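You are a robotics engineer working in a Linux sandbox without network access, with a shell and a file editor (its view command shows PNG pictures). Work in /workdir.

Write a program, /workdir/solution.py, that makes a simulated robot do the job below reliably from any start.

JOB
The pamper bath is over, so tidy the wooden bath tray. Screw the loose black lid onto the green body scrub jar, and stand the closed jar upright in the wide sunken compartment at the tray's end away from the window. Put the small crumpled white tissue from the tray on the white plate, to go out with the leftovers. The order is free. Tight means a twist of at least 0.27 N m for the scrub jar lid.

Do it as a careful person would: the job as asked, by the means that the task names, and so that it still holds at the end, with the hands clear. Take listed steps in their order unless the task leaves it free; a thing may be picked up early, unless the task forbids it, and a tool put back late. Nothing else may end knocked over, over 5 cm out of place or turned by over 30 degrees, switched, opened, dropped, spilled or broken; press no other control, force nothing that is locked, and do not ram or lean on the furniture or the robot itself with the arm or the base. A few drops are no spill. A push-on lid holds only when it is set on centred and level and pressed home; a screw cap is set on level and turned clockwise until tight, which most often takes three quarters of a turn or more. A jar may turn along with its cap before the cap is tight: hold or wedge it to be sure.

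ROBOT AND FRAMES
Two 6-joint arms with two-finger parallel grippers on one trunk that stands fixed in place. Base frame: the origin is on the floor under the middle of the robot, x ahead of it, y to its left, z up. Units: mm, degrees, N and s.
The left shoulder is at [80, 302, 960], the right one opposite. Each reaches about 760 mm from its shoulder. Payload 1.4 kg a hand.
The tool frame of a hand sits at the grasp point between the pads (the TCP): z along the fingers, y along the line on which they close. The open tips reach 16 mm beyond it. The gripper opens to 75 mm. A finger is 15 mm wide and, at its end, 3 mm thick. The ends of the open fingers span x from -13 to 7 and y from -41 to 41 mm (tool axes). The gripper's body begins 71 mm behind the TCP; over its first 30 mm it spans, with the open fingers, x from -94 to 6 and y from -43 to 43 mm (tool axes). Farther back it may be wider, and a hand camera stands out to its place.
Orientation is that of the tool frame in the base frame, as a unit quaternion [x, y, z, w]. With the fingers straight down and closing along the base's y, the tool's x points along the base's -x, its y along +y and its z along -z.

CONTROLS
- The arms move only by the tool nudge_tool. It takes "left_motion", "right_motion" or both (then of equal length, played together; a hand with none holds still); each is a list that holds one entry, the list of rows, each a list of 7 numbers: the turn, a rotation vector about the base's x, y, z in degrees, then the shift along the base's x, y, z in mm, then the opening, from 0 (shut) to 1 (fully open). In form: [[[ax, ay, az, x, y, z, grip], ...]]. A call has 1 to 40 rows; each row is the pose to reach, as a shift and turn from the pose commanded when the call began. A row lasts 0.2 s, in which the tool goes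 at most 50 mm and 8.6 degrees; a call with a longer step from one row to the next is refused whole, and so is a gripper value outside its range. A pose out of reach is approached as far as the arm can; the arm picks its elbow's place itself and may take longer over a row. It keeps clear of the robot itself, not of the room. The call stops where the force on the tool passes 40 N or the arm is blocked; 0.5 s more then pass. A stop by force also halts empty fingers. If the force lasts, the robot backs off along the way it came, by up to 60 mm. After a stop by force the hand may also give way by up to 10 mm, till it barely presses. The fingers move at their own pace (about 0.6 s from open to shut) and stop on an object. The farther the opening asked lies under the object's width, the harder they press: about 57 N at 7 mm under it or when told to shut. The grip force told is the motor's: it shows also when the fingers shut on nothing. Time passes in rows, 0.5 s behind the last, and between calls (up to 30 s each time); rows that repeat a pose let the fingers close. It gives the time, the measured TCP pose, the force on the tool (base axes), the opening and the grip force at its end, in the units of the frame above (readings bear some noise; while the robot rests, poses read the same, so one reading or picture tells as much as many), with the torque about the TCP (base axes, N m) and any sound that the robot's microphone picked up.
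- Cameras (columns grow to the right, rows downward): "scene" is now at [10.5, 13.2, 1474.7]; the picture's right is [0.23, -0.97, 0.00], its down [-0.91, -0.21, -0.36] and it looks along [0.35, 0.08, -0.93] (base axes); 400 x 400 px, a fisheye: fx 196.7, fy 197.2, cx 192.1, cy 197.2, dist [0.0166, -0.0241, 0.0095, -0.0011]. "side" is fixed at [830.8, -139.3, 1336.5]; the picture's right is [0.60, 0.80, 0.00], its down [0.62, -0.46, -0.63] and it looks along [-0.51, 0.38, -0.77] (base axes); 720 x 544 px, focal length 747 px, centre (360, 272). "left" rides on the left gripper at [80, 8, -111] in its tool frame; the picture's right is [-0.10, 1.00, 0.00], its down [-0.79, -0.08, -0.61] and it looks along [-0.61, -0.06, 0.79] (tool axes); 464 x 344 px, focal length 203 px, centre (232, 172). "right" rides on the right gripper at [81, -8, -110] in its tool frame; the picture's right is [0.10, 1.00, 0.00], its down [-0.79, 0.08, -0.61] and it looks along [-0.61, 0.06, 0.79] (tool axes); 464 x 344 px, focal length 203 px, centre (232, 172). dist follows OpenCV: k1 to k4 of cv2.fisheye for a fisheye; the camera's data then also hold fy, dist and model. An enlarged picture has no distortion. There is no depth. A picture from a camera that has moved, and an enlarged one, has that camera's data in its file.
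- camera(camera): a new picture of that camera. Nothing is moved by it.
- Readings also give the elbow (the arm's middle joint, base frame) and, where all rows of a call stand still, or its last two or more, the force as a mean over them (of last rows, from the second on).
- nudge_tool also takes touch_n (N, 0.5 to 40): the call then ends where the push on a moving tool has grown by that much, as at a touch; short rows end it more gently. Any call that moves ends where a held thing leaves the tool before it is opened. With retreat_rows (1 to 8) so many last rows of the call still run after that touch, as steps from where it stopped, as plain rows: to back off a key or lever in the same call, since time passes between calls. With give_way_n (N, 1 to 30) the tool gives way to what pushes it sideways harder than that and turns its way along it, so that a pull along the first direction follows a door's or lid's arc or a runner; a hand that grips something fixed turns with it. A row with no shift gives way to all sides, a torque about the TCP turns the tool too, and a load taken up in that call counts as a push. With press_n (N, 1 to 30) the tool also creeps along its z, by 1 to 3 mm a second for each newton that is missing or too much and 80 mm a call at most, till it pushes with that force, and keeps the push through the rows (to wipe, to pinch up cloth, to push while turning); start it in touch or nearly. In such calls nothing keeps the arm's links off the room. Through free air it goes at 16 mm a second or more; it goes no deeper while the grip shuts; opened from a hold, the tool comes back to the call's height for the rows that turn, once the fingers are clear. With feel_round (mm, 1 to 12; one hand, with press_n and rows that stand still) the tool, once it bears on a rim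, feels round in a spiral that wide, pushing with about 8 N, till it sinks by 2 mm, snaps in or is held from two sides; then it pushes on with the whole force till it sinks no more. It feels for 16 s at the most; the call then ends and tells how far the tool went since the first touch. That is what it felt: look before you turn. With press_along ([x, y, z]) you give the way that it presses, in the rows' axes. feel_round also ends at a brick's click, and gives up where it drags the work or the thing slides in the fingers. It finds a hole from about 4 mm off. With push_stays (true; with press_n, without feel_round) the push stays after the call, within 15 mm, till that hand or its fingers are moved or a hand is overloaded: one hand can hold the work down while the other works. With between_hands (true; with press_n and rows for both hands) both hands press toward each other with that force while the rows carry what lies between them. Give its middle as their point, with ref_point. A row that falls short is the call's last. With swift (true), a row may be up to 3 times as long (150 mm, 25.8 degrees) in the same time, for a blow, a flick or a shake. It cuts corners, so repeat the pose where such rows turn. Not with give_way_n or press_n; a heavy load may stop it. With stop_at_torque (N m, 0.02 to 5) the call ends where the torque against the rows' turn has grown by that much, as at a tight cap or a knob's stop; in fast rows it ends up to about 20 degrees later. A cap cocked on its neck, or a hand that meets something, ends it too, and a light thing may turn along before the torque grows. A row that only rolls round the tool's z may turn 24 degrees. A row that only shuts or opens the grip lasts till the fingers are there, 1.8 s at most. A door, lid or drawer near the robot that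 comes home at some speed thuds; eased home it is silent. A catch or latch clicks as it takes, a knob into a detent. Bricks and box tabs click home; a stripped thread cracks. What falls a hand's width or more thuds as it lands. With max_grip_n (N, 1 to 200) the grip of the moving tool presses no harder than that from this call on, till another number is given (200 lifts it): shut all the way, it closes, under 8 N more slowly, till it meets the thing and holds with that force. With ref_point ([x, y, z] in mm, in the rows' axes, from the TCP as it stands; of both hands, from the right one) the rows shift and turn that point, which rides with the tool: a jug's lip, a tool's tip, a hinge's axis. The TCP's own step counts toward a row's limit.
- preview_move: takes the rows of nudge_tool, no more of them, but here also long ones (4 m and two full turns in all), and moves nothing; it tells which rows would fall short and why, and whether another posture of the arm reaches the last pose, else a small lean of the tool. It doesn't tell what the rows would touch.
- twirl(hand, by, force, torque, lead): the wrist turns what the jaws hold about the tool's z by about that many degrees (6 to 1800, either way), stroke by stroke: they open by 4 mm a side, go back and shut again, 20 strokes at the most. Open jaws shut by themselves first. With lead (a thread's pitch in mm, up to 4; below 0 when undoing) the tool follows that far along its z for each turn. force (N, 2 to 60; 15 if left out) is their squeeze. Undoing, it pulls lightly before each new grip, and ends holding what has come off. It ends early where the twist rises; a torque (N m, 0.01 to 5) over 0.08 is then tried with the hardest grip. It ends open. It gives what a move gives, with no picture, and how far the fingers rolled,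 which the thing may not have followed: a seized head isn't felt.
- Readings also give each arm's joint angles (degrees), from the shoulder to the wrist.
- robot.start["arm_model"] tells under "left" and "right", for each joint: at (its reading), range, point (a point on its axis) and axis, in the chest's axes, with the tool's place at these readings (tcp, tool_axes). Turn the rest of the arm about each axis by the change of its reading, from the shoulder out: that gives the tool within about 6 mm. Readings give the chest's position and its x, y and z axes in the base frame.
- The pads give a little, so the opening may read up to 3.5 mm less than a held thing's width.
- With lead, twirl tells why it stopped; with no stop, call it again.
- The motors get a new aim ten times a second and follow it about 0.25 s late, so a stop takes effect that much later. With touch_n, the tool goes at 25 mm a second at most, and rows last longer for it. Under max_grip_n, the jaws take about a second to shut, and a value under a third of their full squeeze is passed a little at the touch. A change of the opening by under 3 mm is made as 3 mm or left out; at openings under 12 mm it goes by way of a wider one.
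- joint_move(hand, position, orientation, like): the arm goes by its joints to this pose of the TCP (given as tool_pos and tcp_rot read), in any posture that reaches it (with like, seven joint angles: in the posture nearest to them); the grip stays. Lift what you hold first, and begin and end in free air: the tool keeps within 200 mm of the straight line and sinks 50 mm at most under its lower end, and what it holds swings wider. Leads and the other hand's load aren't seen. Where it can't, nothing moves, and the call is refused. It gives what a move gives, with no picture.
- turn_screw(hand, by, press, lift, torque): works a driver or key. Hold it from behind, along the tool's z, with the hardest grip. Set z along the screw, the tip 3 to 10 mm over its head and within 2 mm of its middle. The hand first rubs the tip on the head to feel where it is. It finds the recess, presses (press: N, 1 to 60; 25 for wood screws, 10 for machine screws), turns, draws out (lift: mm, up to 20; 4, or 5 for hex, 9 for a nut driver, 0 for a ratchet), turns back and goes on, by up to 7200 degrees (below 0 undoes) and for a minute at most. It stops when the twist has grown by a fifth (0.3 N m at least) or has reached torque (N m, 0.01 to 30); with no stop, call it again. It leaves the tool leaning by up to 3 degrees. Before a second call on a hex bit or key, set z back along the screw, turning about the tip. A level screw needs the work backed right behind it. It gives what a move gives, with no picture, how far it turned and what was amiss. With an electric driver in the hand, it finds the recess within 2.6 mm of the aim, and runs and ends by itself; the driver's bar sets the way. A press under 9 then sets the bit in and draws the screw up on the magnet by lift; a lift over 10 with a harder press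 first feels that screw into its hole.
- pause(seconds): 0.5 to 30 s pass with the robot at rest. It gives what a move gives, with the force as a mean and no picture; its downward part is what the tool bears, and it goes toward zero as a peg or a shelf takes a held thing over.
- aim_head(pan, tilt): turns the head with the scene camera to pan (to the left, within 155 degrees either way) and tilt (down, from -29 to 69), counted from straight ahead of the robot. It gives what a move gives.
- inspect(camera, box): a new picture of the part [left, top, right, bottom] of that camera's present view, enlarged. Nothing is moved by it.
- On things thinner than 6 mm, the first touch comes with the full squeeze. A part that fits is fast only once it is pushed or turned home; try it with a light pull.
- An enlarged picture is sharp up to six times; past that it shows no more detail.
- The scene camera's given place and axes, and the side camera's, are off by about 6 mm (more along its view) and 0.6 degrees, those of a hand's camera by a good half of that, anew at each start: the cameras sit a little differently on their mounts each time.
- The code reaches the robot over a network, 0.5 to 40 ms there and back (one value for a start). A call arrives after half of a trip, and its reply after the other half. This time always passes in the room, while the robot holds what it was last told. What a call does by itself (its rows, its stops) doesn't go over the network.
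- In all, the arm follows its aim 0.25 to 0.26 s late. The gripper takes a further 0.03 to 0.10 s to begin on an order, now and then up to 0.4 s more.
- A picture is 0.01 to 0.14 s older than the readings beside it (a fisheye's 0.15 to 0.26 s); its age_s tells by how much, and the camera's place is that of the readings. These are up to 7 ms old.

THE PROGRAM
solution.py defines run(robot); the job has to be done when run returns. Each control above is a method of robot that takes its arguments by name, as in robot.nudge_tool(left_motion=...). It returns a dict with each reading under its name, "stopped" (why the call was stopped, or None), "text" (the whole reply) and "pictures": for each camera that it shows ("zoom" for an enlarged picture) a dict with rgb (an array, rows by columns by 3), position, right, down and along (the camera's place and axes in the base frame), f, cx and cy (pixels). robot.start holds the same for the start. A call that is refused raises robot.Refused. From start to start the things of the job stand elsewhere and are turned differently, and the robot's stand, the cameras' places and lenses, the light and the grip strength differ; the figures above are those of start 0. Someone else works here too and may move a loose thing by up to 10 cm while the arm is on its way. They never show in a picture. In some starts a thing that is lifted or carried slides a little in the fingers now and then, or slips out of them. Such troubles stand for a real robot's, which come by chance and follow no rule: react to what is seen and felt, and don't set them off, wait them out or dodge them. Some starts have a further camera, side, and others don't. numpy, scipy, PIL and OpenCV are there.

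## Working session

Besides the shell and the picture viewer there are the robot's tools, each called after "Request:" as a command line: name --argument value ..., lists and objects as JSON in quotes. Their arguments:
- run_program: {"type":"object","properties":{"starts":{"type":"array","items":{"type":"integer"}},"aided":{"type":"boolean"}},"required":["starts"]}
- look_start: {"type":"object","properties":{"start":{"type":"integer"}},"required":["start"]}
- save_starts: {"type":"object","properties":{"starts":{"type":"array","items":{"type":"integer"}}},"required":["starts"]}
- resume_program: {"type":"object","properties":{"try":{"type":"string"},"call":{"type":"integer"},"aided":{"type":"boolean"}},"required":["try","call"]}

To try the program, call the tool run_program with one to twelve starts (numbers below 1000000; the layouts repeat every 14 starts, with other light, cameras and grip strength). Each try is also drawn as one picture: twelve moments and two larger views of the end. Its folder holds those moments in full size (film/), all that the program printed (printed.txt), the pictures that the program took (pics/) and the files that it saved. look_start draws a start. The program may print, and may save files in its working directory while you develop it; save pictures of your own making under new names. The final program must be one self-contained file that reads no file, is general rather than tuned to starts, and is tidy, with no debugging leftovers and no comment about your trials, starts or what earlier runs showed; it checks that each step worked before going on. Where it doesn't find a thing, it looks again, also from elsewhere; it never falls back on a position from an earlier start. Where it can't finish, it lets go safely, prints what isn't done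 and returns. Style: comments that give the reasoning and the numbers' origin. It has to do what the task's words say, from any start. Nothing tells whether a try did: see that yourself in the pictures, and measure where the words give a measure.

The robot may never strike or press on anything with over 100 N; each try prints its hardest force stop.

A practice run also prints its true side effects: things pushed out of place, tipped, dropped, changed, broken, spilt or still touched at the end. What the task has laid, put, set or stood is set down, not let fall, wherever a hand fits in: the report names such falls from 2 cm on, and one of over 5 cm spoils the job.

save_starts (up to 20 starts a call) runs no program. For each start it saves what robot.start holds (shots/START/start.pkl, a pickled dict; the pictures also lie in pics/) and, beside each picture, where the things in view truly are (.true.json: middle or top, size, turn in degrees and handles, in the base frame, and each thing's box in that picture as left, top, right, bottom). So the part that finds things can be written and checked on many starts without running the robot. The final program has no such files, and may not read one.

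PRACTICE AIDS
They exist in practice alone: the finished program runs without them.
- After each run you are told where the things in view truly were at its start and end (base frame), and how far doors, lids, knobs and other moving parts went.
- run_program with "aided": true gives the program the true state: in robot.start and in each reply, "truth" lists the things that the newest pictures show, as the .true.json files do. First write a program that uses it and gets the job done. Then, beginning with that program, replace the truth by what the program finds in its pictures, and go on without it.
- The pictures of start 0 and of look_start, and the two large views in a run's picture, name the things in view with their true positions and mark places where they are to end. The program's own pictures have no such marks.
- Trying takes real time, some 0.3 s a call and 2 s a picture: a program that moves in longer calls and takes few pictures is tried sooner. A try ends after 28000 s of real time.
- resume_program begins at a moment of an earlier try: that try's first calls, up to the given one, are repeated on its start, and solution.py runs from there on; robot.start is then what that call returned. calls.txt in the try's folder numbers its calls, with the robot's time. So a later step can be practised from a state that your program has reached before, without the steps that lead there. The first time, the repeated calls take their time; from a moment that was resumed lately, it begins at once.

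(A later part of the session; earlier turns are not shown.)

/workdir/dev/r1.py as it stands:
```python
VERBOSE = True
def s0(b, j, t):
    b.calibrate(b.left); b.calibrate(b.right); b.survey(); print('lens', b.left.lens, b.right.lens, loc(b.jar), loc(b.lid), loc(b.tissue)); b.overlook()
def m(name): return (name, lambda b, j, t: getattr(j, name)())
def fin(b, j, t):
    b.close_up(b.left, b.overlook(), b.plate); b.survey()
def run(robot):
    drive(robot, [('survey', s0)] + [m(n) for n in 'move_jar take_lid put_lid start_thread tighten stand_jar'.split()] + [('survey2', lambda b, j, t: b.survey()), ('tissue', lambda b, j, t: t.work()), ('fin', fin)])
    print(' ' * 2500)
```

View /workdir/v.png

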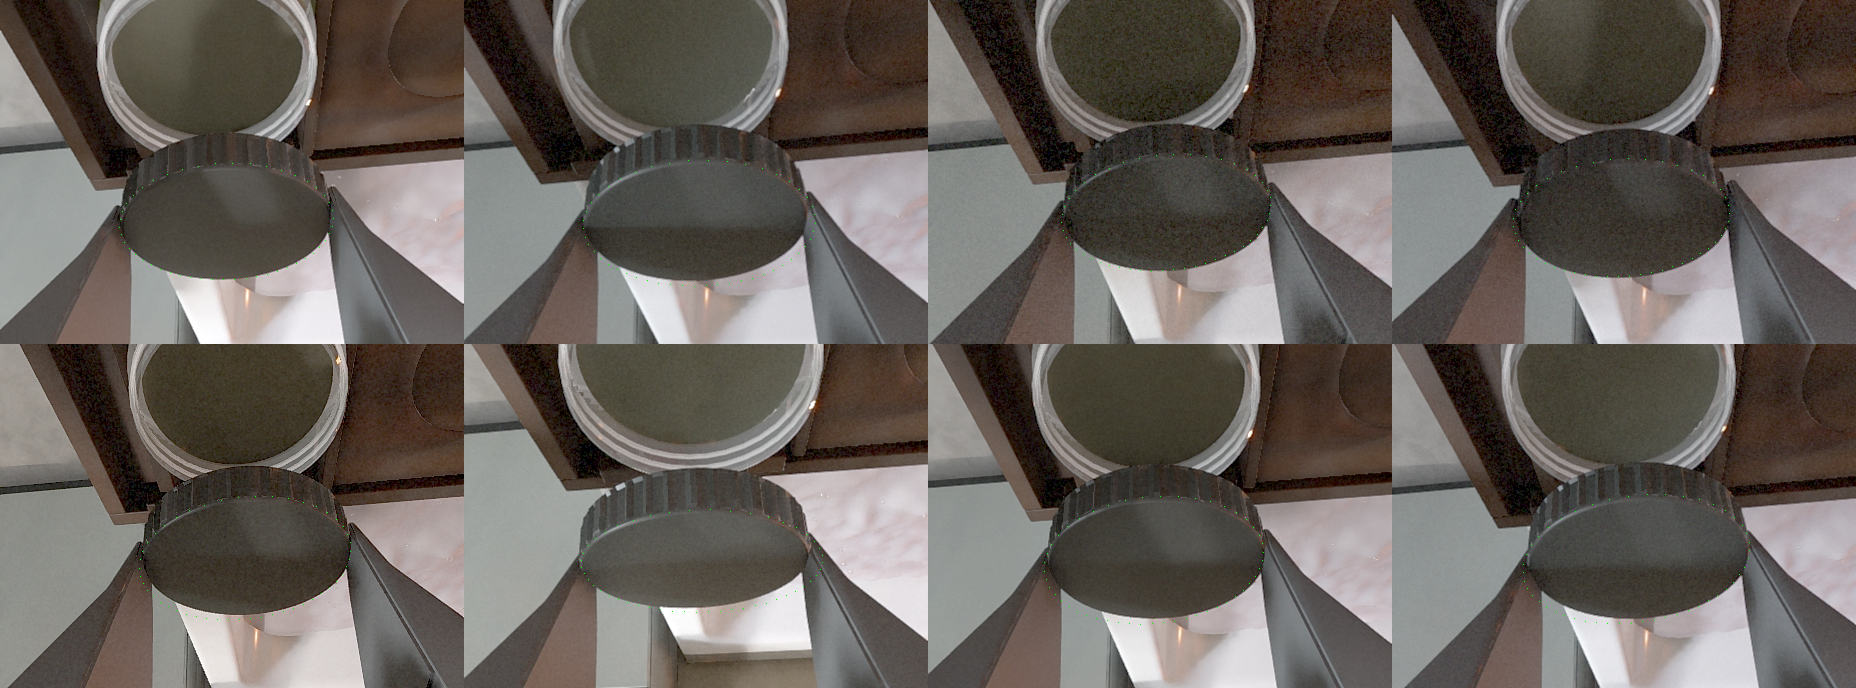

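```bash
cd /workdir && ls && wc -l src/* dev/dbg.py dev/r1.py && cat src/10_head.py src/20_arm.py
```

```text
__pycache__
build
dev
m_scene.png
mk
mont.py
pics
runs
shots
solution.py
src
start0
tools_truth.py
v.png
v2.png
   37 src/10_head.py
  215 src/20_arm.py
  133 src/30_view.py
  251 src/40_things.py
  168 src/50_bench.py
  290 src/60_jar.py
   93 src/70_tissue.py
   86 dev/dbg.py
    9 dev/r1.py
 1282 total
"""Tidy the bath tray: close the scrub jar, stand it in the end compartment, put the tissue on the plate."""
import functools

import cv2
import numpy as np
from scipy.optimize import least_squares
from scipy.spatial.transform import Rotation

UP = np.array([0.0, 0.0, 1.0])


class Trouble(Exception):
    """A step did not work out."""


def level(heading):
    """Horizontal unit vector at this azimuth."""
    return np.array([np.cos(np.radians(heading)), np.sin(np.radians(heading)), 0.0])


def azimuth(vector):
    return np.degrees(np.arctan2(vector[1], vector[0]))


def turn(vector):
    """Rotation by a rotation vector in degrees."""
    return Rotation.from_rotvec(vector, degrees=True)


def attitude(heading, lean):
    """Tool orientation with its camera facing `heading` and the fingers swung `lean` from straight down that way."""
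    return turn(heading * UP) * turn([0, 180 - lean, 0])


def at_height(point, z):
    return np.array([point[0], point[1], z], float)


# ---------------------------------------------------------------- arms

JOINTS = [0, 1, 3, 4, 5, 6]                       # the model's third joint is fixed
STIFFNESS = np.radians([80, 80, 80, 10, 10, 10])  # N m per degree that a joint lies off its command
PLAY = np.array([0.18, 0.75, 0.27, 0.25, 0.3, 0.3])  # degrees by which friction makes a moving joint trail
WRIST_TO_TCP = np.array([45.0, 0.0, 200.0])       # in tool axes; an error of angle swings the TCP on this lever


class Chain:
    """Kinematics of one arm, from the robot's own model."""

    def __init__(self, model, chest):
        self.at = np.array(model["at"])[JOINTS]
        self.limits = np.array(model["range"])[JOINTS]
        self.points = np.array(model["point"])[JOINTS] + chest
        axes = np.array(model["axis"])[JOINTS]
        self.axes = axes / np.linalg.norm(axes, axis=1)[:, None]
        self.tcp = np.array(model["tcp"]) + chest
        self.tool = Rotation.from_matrix(np.array(model["tool_axes"]).T)

    def forward(self, joints):
        """Tool position, orientation and Jacobian (per radian, in metres)."""
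        rot, shift, points, axes = np.eye(3), np.zeros(3), [], []
        for point, axis, angle in zip(self.points, self.axes, np.radians(joints - self.at)):
            points.append(rot @ point + shift)
            axes.append(rot @ axis)
            step = cv2.Rodrigues(axis * angle)[0]
            shift = shift + rot @ (point - step @ point)
            rot = rot @ step
        tcp = rot @ self.tcp + shift
        jacobian = np.hstack([np.cross(axes, tcp - np.array(points)) / 1000, axes]).T
        return tcp, Rotation.from_matrix(rot) * self.tool, jacobian

    def inverse(self, position, orientation, near):
        """The joints closest to `near` that reach the pose, or None."""
        joints = np.array(near, float)
        for _ in range(50):
            tcp, rot, jacobian = self.forward(joints)
            error = np.r_[(position - tcp) / 1000, (orientation * rot.inv()).as_rotvec()]
            if np.linalg.norm(error) < 1e-5:
                return joints
            step = np.linalg.solve(jacobian.T @ jacobian + 1e-6 * np.eye(6), jacobian.T @ error)
            joints += np.clip(np.degrees(step), -12, 12)
        return None

    def margin(self, joints):
        """Degrees left to the nearest joint limit."""
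        if joints is None:
            return -np.inf
        return min((joints - self.limits[:, 0]).min(), (self.limits[:, 1] - joints).min())

    def comfort(self, joints):
        """The same for planning: a nearly straight elbow steers badly, so that counts as a limit too."""
        return -np.inf if joints is None else min(self.margin(joints), joints[2] - 38)


def eased(steps):
    """Fractions of a way, at most 1 / steps apart, that start and end softly: the arm overshoots a sudden stop."""
    count = int(np.ceil(steps)) + 3
    speed = np.minimum(1, np.minimum(np.arange(count) + 0.5, count - np.arange(count) - 0.5) / 3)
    return np.cumsum(speed) / speed.sum()


class Arm:
    """One arm, steered in true coordinates.

    Its readings are off by some millimetres and degrees, which the hand's camera measures (`skew`, `offset`).
    Its joints trail their command by friction and load, so the command is led by just that much.
    """

    def __init__(self, robot, side):
        self.robot, self.side, self.reply = robot, side, robot.start
        self.chain = Chain(robot.start["arm_model"][side], np.array(robot.start["chest position"]))
        self.skew, self.offset = Rotation.identity(), np.zeros(3)
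        self.lens = self.to_tool(robot.start["pictures"][side]["position"])
        self.opening = 1.0
        self.command = self.joints()
        self.bias = np.zeros(6)       # steady lag of the joints
        self.load = 0.0               # weight that the hand carries
        self.push = np.zeros(3)       # force that the tool is made to exert

    def read(self, name):
        return np.array(self.reply[f"{self.side}_{name}"])

    @property
    def position(self):
        return self.read("tool_pos") + self.misreading(self.orientation)

    @property
    def orientation(self):
        return self.skew * Rotation.from_quat(self.read("tcp_rot"))

    @property
    def heading(self):
        return azimuth(self.orientation.apply([0, 1, 0])) - 90

    def misreading(self, orientation):
        return self.offset + orientation.apply(WRIST_TO_TCP) - (self.skew.inv() * orientation).apply(WRIST_TO_TCP)

    def correct(self, rotation, shift):
        """Take note that the tool is truly turned and shifted by this much more than was thought."""
        position = self.position + shift
        self.skew = turn(rotation) * self.skew
        self.offset = self.offset + position - self.position

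    def to_world(self, point):
        return self.position + self.orientation.apply(point)

    def to_tool(self, point):
        return self.orientation.inv().apply(point - self.position)

    def joints(self):
        # The pose is read more finely than the joint angles are.
        angles = self.read("joint angles")[JOINTS]
        exact = self.chain.inverse(self.read("tool_pos"), Rotation.from_quat(self.read("tcp_rot")), angles)
        return angles if exact is None else exact

    def solve(self, position, orientation, near=None):
        near = self.joints() if near is None else near
        return self.chain.inverse(position - self.misreading(orientation), self.skew.inv() * orientation, near)

    def bend(self, joints, force):
        """Degrees by which the joints give way when the tool exerts this force."""
        return self.chain.forward(joints)[2][:3].T @ force / STIFFNESS

    def send(self, commands, **options):
        """Play joint commands as rows; a stop leaves the command where the force reading says it is."""
        for first in range(0, len(commands), 40):
            origin, frame, _ = self.chain.forward(self.command)
            rows = []
            for joints in commands[first:first + 40]:
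                position, orientation, _ = self.chain.forward(joints)
                rotation = (orientation * frame.inv()).as_rotvec(degrees=True)
                rows.append([float(x) for x in (*rotation, *(position - origin), self.opening)])
            self.reply = self.robot.nudge_tool(**{f"{self.side}_motion": [rows]}, **options)
            self.command = joints
            if self.reply["stopped"]:
                now = self.joints()
                wrench = np.r_[self.read("ft_force"), self.read("ft_torque")]
                self.command = now - self.chain.forward(now)[2].T @ wrench / STIFFNESS
                self.bias, self.push = np.zeros(6), np.zeros(3)
                raise Trouble(f"the {self.side} arm was stopped: {self.reply['stopped']}")

    def follow(self, poses, push=0.0, touching=False):
        """Pass through the poses, one a row, while the downward push fades over to `push` newtons."""
        joints = self.joints()
        lag = self.command - joints - self.bias - self.bend(joints, self.push)
        play = np.clip(lag, -PLAY, PLAY)
        excess, commands, travel = lag - play, [], np.zeros(6)
        for i, (position, orientation) in enumerate(poses):
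            ahead = self.solve(position, orientation, joints)
            if self.chain.margin(ahead) < 0.5 or np.abs(ahead - joints).max() > 25:
                raise Trouble(f"the {self.side} arm does not reach {position.round()}")
            step, joints = ahead - joints, ahead
            # The lead swings over quickly when a joint reverses; `travel` is its way since then.
            play = np.clip(play + 8 * step, -PLAY, PLAY)
            travel = np.where(step * travel < 0, 0, travel) + step
            share = min(1.0, (i + 1) / min(len(poses), 5))
            force = self.push + ((self.load - push) * UP - self.push) * share
            commands.append(joints + self.bias + play + excess * (1 - share) + self.bend(joints, force))
        self.push = (self.load - push) * UP
        self.send(commands + commands[-1:])
        if not push and not touching:
            # Only joints that were really sliding tell their steady lag; the others may just be stuck.
            miss = joints - self.joints()
            self.bias = np.clip(self.bias + miss * np.where(np.abs(travel) > 0.3, 0.6, 0.3), -2.5, 2.5)

    def go(self, position, orientation=None, speed=30.0, **options):
        """Go straight to a pose, at up to `speed` mm a row."""
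        start, frame = self.position, self.orientation
        way = np.asarray(position) - start
        swing = np.zeros(3) if orientation is None else (orientation * frame.inv()).as_rotvec(degrees=True)
        steps = max(np.linalg.norm(way) / speed, np.linalg.norm(swing) / 6.5)
        self.follow([(start + way * s, turn(swing * s) * frame) for s in eased(steps)], **options)

    def sweep(self, pivot, axis, degrees, pace=6.0, **options):
        """Turn the tool about the axis through `pivot`, by `pace` degrees a row."""
        arm, frame = self.position - pivot, self.orientation
        swings = [turn(degrees * share * axis) for share in eased(abs(degrees) / pace)]
        self.follow([(pivot + swing.apply(arm), swing * frame) for swing in swings], **options)

    def sweep_room(self, pivot, axis, way):
        """How far the joints let the tool turn about that axis; `way` is 1 for anticlockwise, -1 for clockwise."""
        joints, arm, frame = self.joints(), self.position - pivot, self.orientation
        for degrees in range(0, 360, 3):
            swing = turn(way * (degrees + 3) * axis)
            joints = self.solve(pivot + swing.apply(arm), swing * frame, joints)
            if self.chain.comfort(joints) < 2.5:
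                break
        return degrees

    def twist(self, pivot, axis):
        """Torque on the tool about the axis through `pivot`."""
        return (self.read("ft_torque") + np.cross(self.position - pivot, self.read("ft_force")) / 1000) @ axis

    def settle(self, position, orientation=None, within=1.5, speed=8.0, tries=4):
        """Go to a pose in free air and correct until the reading agrees; returns what error is left."""
        orientation = self.orientation if orientation is None else orientation
        for _ in range(tries):
            self.go(position, orientation, speed)
            if np.linalg.norm(self.position - position) < within:
                break
        return np.linalg.norm(self.position - position)

    def jaws(self, opening, **options):
        self.opening = opening
        self.send([self.command] * 2, **options)

    def release(self):
        """Open the hand without its jumping up as the weight leaves it."""
        self.load = 0.0
        self.go(self.position, touching=True)
        self.jaws(1.0)
```

```bash
cd /workdir && cat src/30_view.py src/40_things.py
```

```text
# ---------------------------------------------------------------- pictures

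def ring(radius, z=0.0, count=48):
    """Points of a level circle round the origin, anticlockwise from above."""
    angles = np.linspace(0, 2 * np.pi, count, endpoint=False)
    return np.c_[radius * np.cos(angles), radius * np.sin(angles), np.full(count, z)]


def drum(radius, bottom, top):
    return np.vstack([ring(radius, bottom, 24), ring(radius, top, 24)])


def lattice(spans, step):
    """Offsets `step` apart that fill +-spans."""
    ticks = [np.arange(-(span // step), span // step + 1) * step for span in spans]
    return np.stack(np.meshgrid(*ticks), -1).reshape(-1, len(spans))


def hand_shape(width):
    """Corners of the gripper's convex parts in tool axes: the two fingers and the body."""
    finger = np.array([[7, 0, 16], [-10, 0, 11], [7, 3, 16], [7, 0, -70], [7, 26, -66], [-90, 0, -70], [-90, 26, -66]])
    fingers = [(finger + [0, width / 2, 0]) * [1, sign, 1] for sign in (-1, 1)]
    body = np.array([[x, y, z] for x in (-94, 12) for y in (-60, 60) for z in (-64, -105)])
    return fingers + [body]


class View:
    """A picture together with the true place of its camera."""

    def __init__(self, picture, arm=None):
        self.rgb = picture["rgb"].astype(np.float32)
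        self.f = picture["f"]
        self.middle = np.array([picture["cx"], picture["cy"]]) - 0.5   # the stated centre counts from the pixel's corner
        self.axes = np.array([picture[name] for name in ("right", "down", "along")], float)
        self.eye = np.array(picture["position"], float)
        # Wood has next to no blue in it, so everything else stands out best in that channel.
        self.blue = cv2.GaussianBlur(np.sqrt(self.rgb[..., 2] + 3), (0, 0), 0.8)
        self.smooth = cv2.GaussianBlur(self.rgb, (0, 0), 1.2)
        self.clear = np.ones(self.blue.shape, np.float32)
        if arm:
            self.axes, self.eye = arm.skew.apply(self.axes), arm.to_world(arm.lens)

    def project(self, points):
        local = (points - self.eye) @ self.axes.T
        return self.middle + self.f * local[..., :2] / np.maximum(local[..., 2:], 5.0)

    def ground(self, pixel, z):
        """The point at height z that shows at this pixel."""
        ray = np.r_[(pixel - self.middle) / self.f, 1] @ self.axes
        return self.eye + ray * (z - self.eye[2]) / ray[2]

    def facing(self, place):
        """Axes of the plane through the place that lies square to the line of sight; a ball looks round in it."""
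        sight = (place - self.eye) / np.linalg.norm(place - self.eye)
        aside = np.cross(sight, self.axes[1])
        aside /= np.linalg.norm(aside)
        return np.array([aside, np.cross(sight, aside), sight])

    def gap(self, place, step):
        """How far to either side of an edge to compare, in mm: the search's step, or the blur if that is more."""
        return max(step, 1.5 * np.linalg.norm(place - self.eye) / self.f)

    def hide(self, corners):
        """Ignore what lies behind this convex body."""
        hull = cv2.convexHull(np.clip(self.project(corners), -5000, 5000).astype(np.int32))
        cv2.fillConvexPoly(self.clear, hull, 0)
        cv2.polylines(self.clear, [hull], True, 0, 5)

    def sample(self, image, pixels):
        """Image values at the pixels; nan where they are hidden or outside."""
        grid = pixels.reshape(-1, pixels.shape[-2], 2).astype(np.float32)
        values = cv2.remap(image, grid, None, cv2.INTER_LINEAR, borderMode=cv2.BORDER_REPLICATE)
        values[cv2.remap(self.clear, grid, None, cv2.INTER_NEAREST) == 0] = np.nan
        return values.reshape(pixels.shape[:-1] + image.shape[2:])

    def contrast(self, image, places, bright, dark, enough):
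        """For each place, how well (-1 to 1) the `bright` points around it outshine their `dark` partners."""
        gain = self.sample(image, self.project(places[:, None] + bright))
        gain -= self.sample(image, self.project(places[:, None] + dark))
        seen = np.isfinite(gain).sum(1)
        return np.nansum(np.tanh(gain / enough), 1) / np.maximum(seen, 0.6 * len(bright))

    def seek(self, score, guess, spans, step, finest):
        """The place within +-spans of the guess that scores best, by ever finer grids, and its score."""
        free = np.array(spans) > 0
        while True:
            places = guess + lattice(spans, step)
            scores = score(places, step)
            guess = places[scores.argmax()]
            if step <= finest:
                return guess, scores.max()
            spans, step = 1.5 * step * free, step / 2

    def edges(self, image, points, ahead, reach):
        """Look sideways from each point of an outline for the steepest rise to its left, as seen going `ahead`."""
        pixels = self.project(points)
        along = self.project(points + ahead) - pixels
        along /= np.linalg.norm(along, axis=1)[:, None] + 1e-9
        left = along[:, ::-1] * [1, -1]
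        ticks = np.arange(-reach - 1.5, reach + 1.6, 0.5)
        across = pixels[:, None] + ticks[:, None] * left[:, None]
        profile = np.mean([self.sample(image, across + k * along[:, None]) for k in (-1.5, 0, 1.5)], 0)
        rise = np.nan_to_num(profile[:, 4:] - profile[:, :-4])
        best = rise[:, 1:-1].argmax(1) + 1
        before, peak, after = (rise[np.arange(len(best)), best + k] for k in (-1, 0, 1))
        nudge = np.clip(0.5 * (after - before) / (2 * peak - before - after + 1e-6), -1, 1)
        # Light bleeds a third of a pixel into the dark side of an edge.
        found = pixels + (ticks[best + 2] + 0.5 * nudge + 0.3)[:, None] * left
        return found, left, np.where(np.isfinite(profile[:, len(ticks) // 2]), peak, np.nan)

    def fit(self, image, outline, guess, spread, reach, faint=0.5):
        """Parameters that lay `outline(parameters)` on the picture's edges, and the share of it that then matches.

        The parameters are expected within `spread` of zero.
        """
        while True:
            found, left, strength = self.edges(image, *outline(guess), reach)
            used, blur = strength > faint, max(reach / 5, 0.5)

            def misses(parameters):
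                return ((self.project(outline(parameters)[0]) - found) * left).sum(1)[used]

            def costs(parameters):
                # Wrong edges weigh little; neighbouring points err together, so each counts for a fraction.
                miss = misses(parameters) / blur
                return np.r_[0.6 * np.sign(miss) * np.sqrt(np.log1p(miss ** 2)), parameters / spread]

            guess = least_squares(costs, guess, x_scale=spread, method="lm", max_nfev=25 * len(guess)).x
            if reach <= 2:
                return guess, (np.abs(misses(guess)) < 1).sum() / max(np.isfinite(strength).sum(), 20)
            reach = max(reach / 2, 2)


# ---------------------------------------------------------------- things

# Sizes and heights of the things, as measured on them.
DECK, FLOOR = 588.0, 570.0                 # the tray's top and the compartment's floor
RAIL, END_BAR, END_FOOT = 592.5, 595.2, 574.0   # the frame: top of its sides, top and foot of its end
TRAY_HALF = 117.4
SLOT = 88.0                                # middle of the wide compartment, from the tray's near end
PLATE_RADIUS, PLATE_RIM, PLATE_WELL = 97.4, 604.8, 593.0
JAR_RADIUS, JAR_HEIGHT = 37.0, 82.0
LABEL = (12.0, 53.0)                       # the green label's edges, above the jar's bottom
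THREAD_RADIUS, THREAD_DEPTHS = 34.3, (4.0, 8.6)   # the two white rings of the neck, below the rim
LID_RADIUS, LID_HEIGHT = 37.4, 14.0
TISSUE_HEIGHT = 32.0
WRAPPER_RADIUS, WRAPPER_HEIGHT = 27.0, 22.0
GLASS_FOOT = 35.0

# Outline of a finger as its camera sees it, in tool axes with y counted from the pad.
FINGER = np.array([[-25.4, 0, -14], [-9.3, 0, 10.5], [5.3, 0, 16], [6.4, 3, 16], [7, 7.8, -13.3], [7, 14.7, -30]])


def circle(radius, z=0.0, count=48):
    """Points of a ring and the way on from each."""
    points = ring(radius, z, count)
    return points, np.cross(UP, points) / radius


def stroke(start, end, spacing):
    """Points along a line and the way on from each."""
    length = np.linalg.norm(end - start)
    count = max(int(length / spacing), 3)
    return start + np.outer(np.arange(count) + 0.5, end - start) / count, np.tile((end - start) / length, (count, 1))


def joined(pieces):
    return tuple(np.vstack(part) for part in zip(*pieces))


class Tray:
    """Places on the tray: `across` to the right of its middle line, `along` from its near end toward the window."""

    def __init__(self, end, heading):
        self.end, self.heading = at_height(end, 0), heading
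        self.axes = np.array([level(heading - 90), level(heading), UP])

    def point(self, across, along, z):
        return self.end + np.array([across, along, z]) @ self.axes

    def local(self, point):
        return (point - self.end) @ self.axes.T

    def outline(self, eye, overhang=0.0):
        """The frame's outer edges, clockwise, but for sides whose wall shows to an eye more than `overhang` outside."""
        across, along, _ = self.local(eye)
        lines = []
        if along > -overhang:
            end = END_BAR if along > 0 else END_FOOT
            lines.append(((TRAY_HALF - 8, 0, end), (8 - TRAY_HALF, 0, end)))
        for first, last in ((12, 296), (388, 560)):   # both rails are interrupted beside the plate
            if across > -TRAY_HALF - overhang:
                lines.append(((-TRAY_HALF, first, RAIL), (-TRAY_HALF, last, RAIL)))
            if across < TRAY_HALF + overhang:
                lines.append(((TRAY_HALF, last, RAIL), (TRAY_HALF, first, RAIL)))
        return joined(stroke(self.point(*a), self.point(*b), 8.0) for a, b in lines)


def find_lens(arm, view):
    """Where the camera really sits on the hand, from where the fingertips show; returns how well they matched."""
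    points, ahead = joined(stroke(a, b, 2.5) for a, b in zip(FINGER, FINGER[1:]))
    points = points + [0, arm.read("grip_width") / 2, 0]
    points, ahead = (np.vstack([half, half * [1, -1, 1]]) for half in (points, ahead))
    points = arm.to_world(points)
    aside = np.cross(arm.orientation.apply(ahead), points - view.eye)
    aside /= np.linalg.norm(aside, axis=1)[:, None]
    image = cv2.GaussianBlur(np.sqrt(view.rgb + 3), (0, 0), 0.8)

    def score(shifts, step):
        # The ground may be lighter or darker than the fingers, so any change of colour counts.
        moved, gap = points - arm.orientation.apply(shifts)[:, None], max(0.7 * step, 0.35) * aside
        change = view.sample(image, view.project(moved + gap)) - view.sample(image, view.project(moved - gap))
        return np.tanh(np.linalg.norm(np.nan_to_num(change), axis=-1) / 1.5).mean(1)

    shift, match = view.seek(score, np.zeros(3), (12, 12, 14), 2.0, 0.125)
    return arm.lens + shift, match


def find_tray(view):
    """The tray as the head sees it: a dark strip of known width whose one end points to the robot."""
    image = cv2.GaussianBlur(view.blue, (0, 0), 1.5)
    plan = np.array([(side, along) for side in (-1, 1) for along in range(25, 500, 40)]
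                    + [(across, 0) for across in np.linspace(-0.8, 0.8, 12)], float)
    inside = np.c_[plan[:, 0] * (TRAY_HALF - 8), np.maximum(plan[:, 1], 8), np.zeros(len(plan))]
    outside = inside + np.where(plan[:, 1:] > 0, plan[:, :1] * [28, 0, 0], [0, -34, 0])
    middle, best = view.ground(np.array(view.blue.shape[::-1]) / 2, RAIL), (-1, None)
    for heading in range(-30, 121, 3):
        axes = Tray(middle, heading).axes
        ends = middle + lattice((130, 200, 0), 10.0) @ axes - 330 * axes[1]
        scores = view.contrast(image, ends, outside @ axes, inside @ axes, 3.0)
        best = max(best, (scores.max(), Tray(ends[scores.argmax()], heading)), key=lambda pair: pair[0])
    rough = best[1]

    def moved(change):
        return Tray(rough.point(change[0], change[1], 0), rough.heading + change[2])

    points, ahead = rough.outline(view.eye, np.inf)

    def outline(change):
        swing = turn(change[2] * UP)
        return moved(change).end + swing.apply(points - rough.end), swing.apply(ahead)

    return moved(view.fit(view.blue, outline, np.zeros(3), np.array([20, 20, 3.0]), 8)[0]), best[0]


def find_plate(view, guess, span):
    def score(places, step):
        gap = view.gap(guess, step)
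        return view.contrast(view.blue, places, ring(PLATE_RADIUS - gap), ring(PLATE_RADIUS + gap), 4.0)

    return view.seek(score, at_height(guess, PLATE_RIM), (span, span, 0), 4.0, 0.25)


def find_lid(view, guess, span):
    """Middle of the loose lid's top. It is grey, and so both lighter in blue and less red than the wood."""
    tint = np.log((view.smooth[..., 2] + 6) / (view.smooth[..., 0] + 6))
    grey = np.where(view.smooth.mean(2) < 110, tint, -0.5)

    def score(places, step):
        gap = view.gap(guess, step)
        inner, outer = ring(LID_RADIUS - gap), ring(LID_RADIUS + gap)
        edge = view.contrast(view.blue, places, inner, outer, 1.5)
        return edge if step < 2 else (edge + view.contrast(grey, places, 0.7 * inner, 1.2 * outer, 0.25)) / 2

    return view.seek(score, at_height(guess, DECK + LID_HEIGHT), (span, span, 0), 4.0, 0.25)


def fit_lid(view, guess, span):
    """The same from close by, where the size of its top also tells its height."""
    rough = find_lid(view, guess, span)[0]
    points, ahead = circle(LID_RADIUS, count=64)
    change, match = view.fit(view.blue, lambda shift: (rough + shift + points, ahead), np.zeros(3), np.full(3, 5.0), 8)
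    return rough + change, match


def greenness(view):
    """Bright where the jar's label shows. Cheese and candle light lack blue as well, but are redder than green."""
    red, green, blue = np.moveaxis(view.smooth + 8, -1, 0)
    return np.clip(np.log(green / blue) - 4 * np.maximum(np.log(red / green) - 0.05, 0), 0, 0.8)


def label_outline(eye, bottom, axis, inward=0.0):
    """The border of the label's part that faces the eye, anticlockwise, and the way on from each point."""
    front = eye - bottom - axis * ((eye - bottom) @ axis)
    limit = np.arccos(min(JAR_RADIUS / np.linalg.norm(front), 0.9))
    front /= np.linalg.norm(front)
    angles = np.linspace(-limit, limit, 20)[:, None]
    spokes = np.cos(angles) * front + np.sin(angles) * np.cross(axis, front)
    arc, onward = JAR_RADIUS * spokes[2:-2], np.cross(axis, spokes[2:-2])
    heights, upward = np.linspace(LABEL[0] + 4, LABEL[1] - 4, 12)[:, None] * axis, np.tile(axis, (12, 1))
    return joined([(arc + axis * (LABEL[0] + 2 * inward), onward), (arc + axis * (LABEL[1] - 2 * inward), -onward),
                   ((JAR_RADIUS - inward) * spokes[-1] + heights, upward),
                   ((JAR_RADIUS - inward) * spokes[0] + heights, -upward)])


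def find_label(view, guess, spans, axis=UP):
    """Middle of the jar's bottom, by its green label."""
    image = greenness(view)

    def score(places, step):
        middle, gap = places.mean(0), view.gap(guess, step)
        inner, outer = (label_outline(view.eye, middle, axis, inward)[0] for inward in (gap, -gap))
        return view.contrast(image, places, inner, outer, 0.4)

    return view.seek(score, guess, spans, 4.0, 0.25)


def fit_label(view, guess, axis, span):
    """The jar seen from its side: the middle of its bottom, its axis, and how well they match."""
    rough = find_label(view, guess, (span, span, span), axis)[0]

    def moved(change):
        tilted = turn(change[3:]).apply(axis)
        return rough + change[:3] + np.mean(LABEL) * (axis - tilted), tilted

    def outline(change):
        bottom, tilted = moved(change)
        points, ahead = label_outline(view.eye, bottom, tilted)
        return bottom + points, ahead

    change, match = view.fit(greenness(view), outline, np.zeros(6), np.repeat([8, 5.0], 3), 12, faint=0.1)
    return moved(change), match


def find_mouth(view, guess, spans):
    """Middle of the open jar's mouth, by the two white thread rings that frame the darker scrub."""
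    rings = np.vstack([ring(THREAD_RADIUS, -depth) for depth in THREAD_DEPTHS])
    scrub = np.vstack([ring(THREAD_RADIUS - 9, -8)] * 2)

    def score(places, step):
        blur = 0.4 * step * view.f / np.linalg.norm(guess - view.eye)
        return view.contrast(cv2.GaussianBlur(view.blue, (0, 0), blur), places, rings, scrub, 6.0)

    return view.seek(score, guess, spans, 2.0, 0.25)


def find_tissue(view, guess, span):
    """The tissue's middle: a white lump with darker ground all round, unlike plate, soap and towel."""
    guess = at_height(guess, DECK + TISSUE_HEIGHT / 2)
    plane = view.facing(guess)
    core, around = (np.vstack([ring(a, 0, 8), ring(b, 0, 16)]) @ plane for a, b in ((3, 8), (34, 27)))
    white = cv2.GaussianBlur(np.sqrt(view.rgb.min(2) + 3), (0, 0), 1.5 * view.f / np.linalg.norm(guess - view.eye))
    place, match = view.seek(lambda places, _: view.contrast(white, places, core, around, 6.0),
                             guess, (span, span, 0), 4.0, 2.0)
    # The lump is ragged, so the centroid of its light part tells its middle better than its outline does.
    patch = lattice((26, 26, 0), 2.0)
    patch = place + patch[np.linalg.norm(patch, axis=1) <= 26] @ plane
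    shades = np.nan_to_num(view.sample(white, view.project(patch)))
    dark, light = np.percentile(shades, (20, 95))
    weights = np.clip(5 * (shades - dark) / (light - dark + 1e-6) - 1.5, 1e-6, 1)
    return view.ground(view.project(weights @ patch / weights.sum()), guess[2]), match


def find_wrapper(view, guess, span):
    """The crumpled wrapper, which is the only blue thing on the tray."""
    blueness = np.clip(np.log((view.smooth[..., 2] + 6) / (view.smooth[..., 1] + 6)), 0, 0.4)
    inner = np.vstack([ring(WRAPPER_RADIUS - 7, 0, 24), ring(10, 0, 24)])
    outer = np.vstack([ring(WRAPPER_RADIUS + 7, 0, 24)] * 2)
    return view.seek(lambda places, _: view.contrast(blueness, places, inner, outer, 0.3),
                     at_height(guess, DECK + WRAPPER_HEIGHT / 2), (span, span, 0), 4.0, 1.0)


def find_glass(view, guess, span):
    """The wine glass, by the light edge of its foot."""
    edge = np.vstack([ring(GLASS_FOOT)] * 2)
    beside = np.vstack([ring(GLASS_FOOT - 5), ring(GLASS_FOOT + 5)])

    def score(places, step):
        return view.contrast(view.blue, places, edge, beside, 1.5)

    return view.seek(score, at_height(guess, DECK + 2), (span, span, 0), 2.0, 1.0)


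def find_free_spot(view, plate):
    """The place near the plate's middle with the most bare china round it."""
    around = np.vstack([ring(radius, 0, 16) for radius in (8, 18, 28, 38)])
    offsets = lattice((40, 40, 0), 4.0)
    offsets = offsets[np.linalg.norm(offsets, axis=1) <= 40]
    places = at_height(plate, PLATE_WELL) + offsets
    shades = np.nan_to_num(view.sample(view.blue, view.project(places[:, None] + around)))
    bare = shades > 0.8 * np.percentile(shades, 85)
    return places[(bare.mean(1) - 0.002 * np.linalg.norm(offsets, axis=1)).argmax()]
```

```bash
cd /workdir && cat src/50_bench.py
```

```text
# ---------------------------------------------------------------- looking and planning

PARKS = {"left": np.array([260.0, 520, 880]), "right": np.array([330.0, -300, 850])}   # out of the head's sight line
CLOSE_UP = (116, 20, 348, 192)    # the part of a hand's picture round and before the fingertips
GRIP_VIEW = (116, 50, 348, 222)   # the same for a thing between the fingers
SIDE_VIEW = (120, 62, 344, 228)   # the same for the jar as the right hand comes up to it
CRUISE = 770.0                    # TCP height at which a carried jar clears everything but the glass


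@functools.cache
def hand_cloud(width):
    """Points that fill the hand, its camera and the wrist, in tool axes."""
    camera = np.array([[x, y, z] for x in (74, 110) for y in (-26, 26) for z in (-138, -102)])
    wrist = drum(36, -250, -100)[::3] + [-45, 0, 0]
    shares = np.linspace(0, 1, 7)[:, None, None, None]
    parts = [part + shares * (part[:, None] - part) for part in hand_shape(width) + [camera, wrist]]
    return np.unique(np.vstack([part.reshape(-1, 3) for part in parts]).round(), axis=0)


def distance(points, posts):
    """Least distance of the points from upright cylinders (middle, radius, bottom, top); negative inside."""
    least = np.inf
    for middle, radius, bottom, top in posts:
        out = np.linalg.norm(points[:, :2] - middle[:2], axis=1) - radius
        over = np.maximum(points[:, 2] - top, bottom - points[:, 2])
        gaps = np.where(np.maximum(out, over) < 0, np.maximum(out, over), np.hypot(out.clip(0), over.clip(0)))
        least = min(least, gaps.min())
    return least


class Bench:
    """The robot at the tray, and where it has seen the things."""

    def __init__(self, robot):
        self.robot = robot
        self.left, self.right = Arm(robot, "left"), Arm(robot, "right")
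        self.tray = self.plate = self.glass = None
        self.plate_rough = True                     # so far only the head has seen the plate
        self.jar = self.lid = self.tissue = None    # the jar's bottom, the lid's top, the tissue's middle

    def park(self, arm):
        if arm.position[2] < CRUISE - 10:
            arm.go(at_height(arm.position, CRUISE))
        if np.linalg.norm(arm.position - PARKS[arm.side]) > 30:
            arm.go(PARKS[arm.side], attitude(20, 0))

    def travel(self, arm, position, orientation, height=CRUISE, speed=25.0):
        """Up, across and down to a pose."""
        height = max(height, position[2])
        if arm.position[2] < height - 15:
            arm.go(at_height(arm.position, height), speed=speed)
        arm.go(at_height(position, height), orientation, speed)
        if position[2] < height:
            arm.go(position, orientation, speed / 2)

    def head_view(self, pan, tilt):
        self.robot.aim_head(pan=pan, tilt=tilt)
        return View(self.robot.inspect(camera="scene", box=[120, 120, 270, 270])["pictures"]["zoom"])

    def survey(self):
        """Look over the whole tray with the head, the arms out of the way."""
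        self.park(self.right)
        self.park(self.left)
        for pan, tilt in ((22, 59), (0, 59), (42, 59), (20, 45), (-25, 59)):
            view = self.head_view(pan, tilt)
            tray, tray_match = find_tray(view)
            plate, plate_match = find_plate(view, tray.point(0, 350, 0), 200)
            if tray_match > 0.5 and plate_match > 0.6:
                break
        else:
            raise Trouble("the tray with its plate is not in sight")
        self.tray, self.plate, self.plate_rough = tray, plate, True
        self.glass = find_glass(view, tray.point(0, 500, 0), 120)[0]
        self.tissue = sure(find_tissue(view, tray.point(0, 450, 0), 160), 0.55)
        self.jar = sure(find_label(view, tray.point(0, 200, DECK), (170, 170, 0)), 0.35)
        if self.jar is not None and tray.local(self.jar)[1] < SLOT + JAR_RADIUS:
            self.jar = sure(find_label(view, at_height(self.jar, FLOOR), (20, 20, 0)), 0.35)
        if self.jar is not None:
            view.hide(self.jar + drum(JAR_RADIUS, 0, JAR_HEIGHT))   # the scrub is a grey disc too
        self.lid = sure(find_lid(view, tray.point(0, 200, 0), 170), 0.5)
        return view

    def look(self, arm, box=None):
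        """A picture of the hand's camera, with the hand itself blanked out."""
        if box:
            picture = self.robot.inspect(camera=arm.side, box=[int(edge) for edge in box])["pictures"]["zoom"]
        else:
            picture = self.robot.camera(camera=arm.side)["pictures"][arm.side]
        return self.seen(arm, picture)

    def close_up(self, arm, view, place):
        """An enlarged picture of what lies round this place in the hand's view."""
        half = np.array([76, 57])
        middle = np.clip(view.project(place), half, view.blue.shape[::-1] - half)
        return self.look(arm, (*(middle - half), *(middle + half)))

    def seen(self, arm, picture):
        view = View(picture, arm)
        for part in hand_shape(arm.read("grip_width")):
            view.hide(arm.to_world(part))
        return view

    def calibrate(self, arm):
        """Find the camera's true place on the hand; the ground behind the fingertips must differ from them."""
        for _ in range(3):
            picture = self.robot.inspect(camera=arm.side, box=[150, 100, 314, 222])["pictures"]["zoom"]
            lens, match = find_lens(arm, View(picture, arm))
            if match > 0.7:
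                arm.lens = lens
                return
            arm.go(arm.position + [30, 0, 0], turn(20 * UP) * arm.orientation)
        raise Trouble(f"the {arm.side} camera does not make out its fingertips")

    def register(self, arm, hidden=()):
        """Correct the arm's readings by laying the outlines of tray and plate on its picture, which is returned."""
        picture = self.robot.camera(camera=arm.side)["pictures"][arm.side]
        view, tcp = self.seen(arm, picture), arm.position
        for corners in hidden:
            view.hide(corners)
        rails, (rim, round_rim) = self.tray.outline(view.eye), circle(PLATE_RADIUS, count=64)

        def outline(change):
            # Moving the things the opposite way is the same as moving the camera.
            points, ahead = joined([rails, (self.plate + rim + [*change[6:], 0], round_rim)])
            back = turn(-change[:3])
            return tcp + back.apply(points - tcp - change[3:6]), back.apply(ahead)

        match = 0
        if not self.plate_rough:
            change, match = view.fit(view.blue, outline, np.zeros(8), np.repeat([1.2, 4, 1.0], [3, 3, 2]), 8)
        if match < 0.75:
            spread = np.repeat([3, 10, 5.0 if self.plate_rough else 1.5], [3, 3, 2])
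            fits = [view.fit(view.blue, outline, np.r_[tilt, np.zeros(6)], spread, 16) for tilt in lattice((4, 4), 4)]
            change, match = max(fits, key=lambda fit: fit[1])
        if match < 0.55:
            raise Trouble(f"the {arm.side} camera does not make out the tray")
        arm.correct(change[:3], change[3:6])
        if self.plate_rough:
            self.plate, self.plate_rough = self.plate + [*change[6:], 0], False
        return self.seen(arm, picture)

    def overlook(self):
        """Bring the left hand over the tray, where its camera sees both rails, the end and the plate."""
        self.left.opening = 1.0
        self.travel(self.left, self.tray.point(10, 190, CRUISE), attitude(self.tray.heading - 90, 12))
        return self.register(self.left)

    def posts(self):
        """Plate and glass as upright cylinders."""
        return [(self.plate, PLATE_RADIUS, DECK, PLATE_RIM + 5), (self.glass, GLASS_FOOT, DECK, DECK + 5),
                (self.glass, 8, DECK, 700), (self.glass, 47, 680, 806)]

    def clearance(self, points, posts):
        """Least distance of the points from the tray's rails and the posts."""
        across, _, z = self.tray.local(points).T
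        rails = np.hypot((np.abs(np.abs(across) - TRAY_HALF + 7) - 7).clip(0), (z - END_BAR).clip(0))
        return min(rails.min(), distance(points, posts))

    def reach(self, arm, position, orientation):
        """Degrees left to the joint limits in this pose."""
        return arm.chain.comfort(arm.solve(position, orientation, arm.chain.at))


def sure(finding, enough):
    place, match = finding
    return place if match >= enough else None
```

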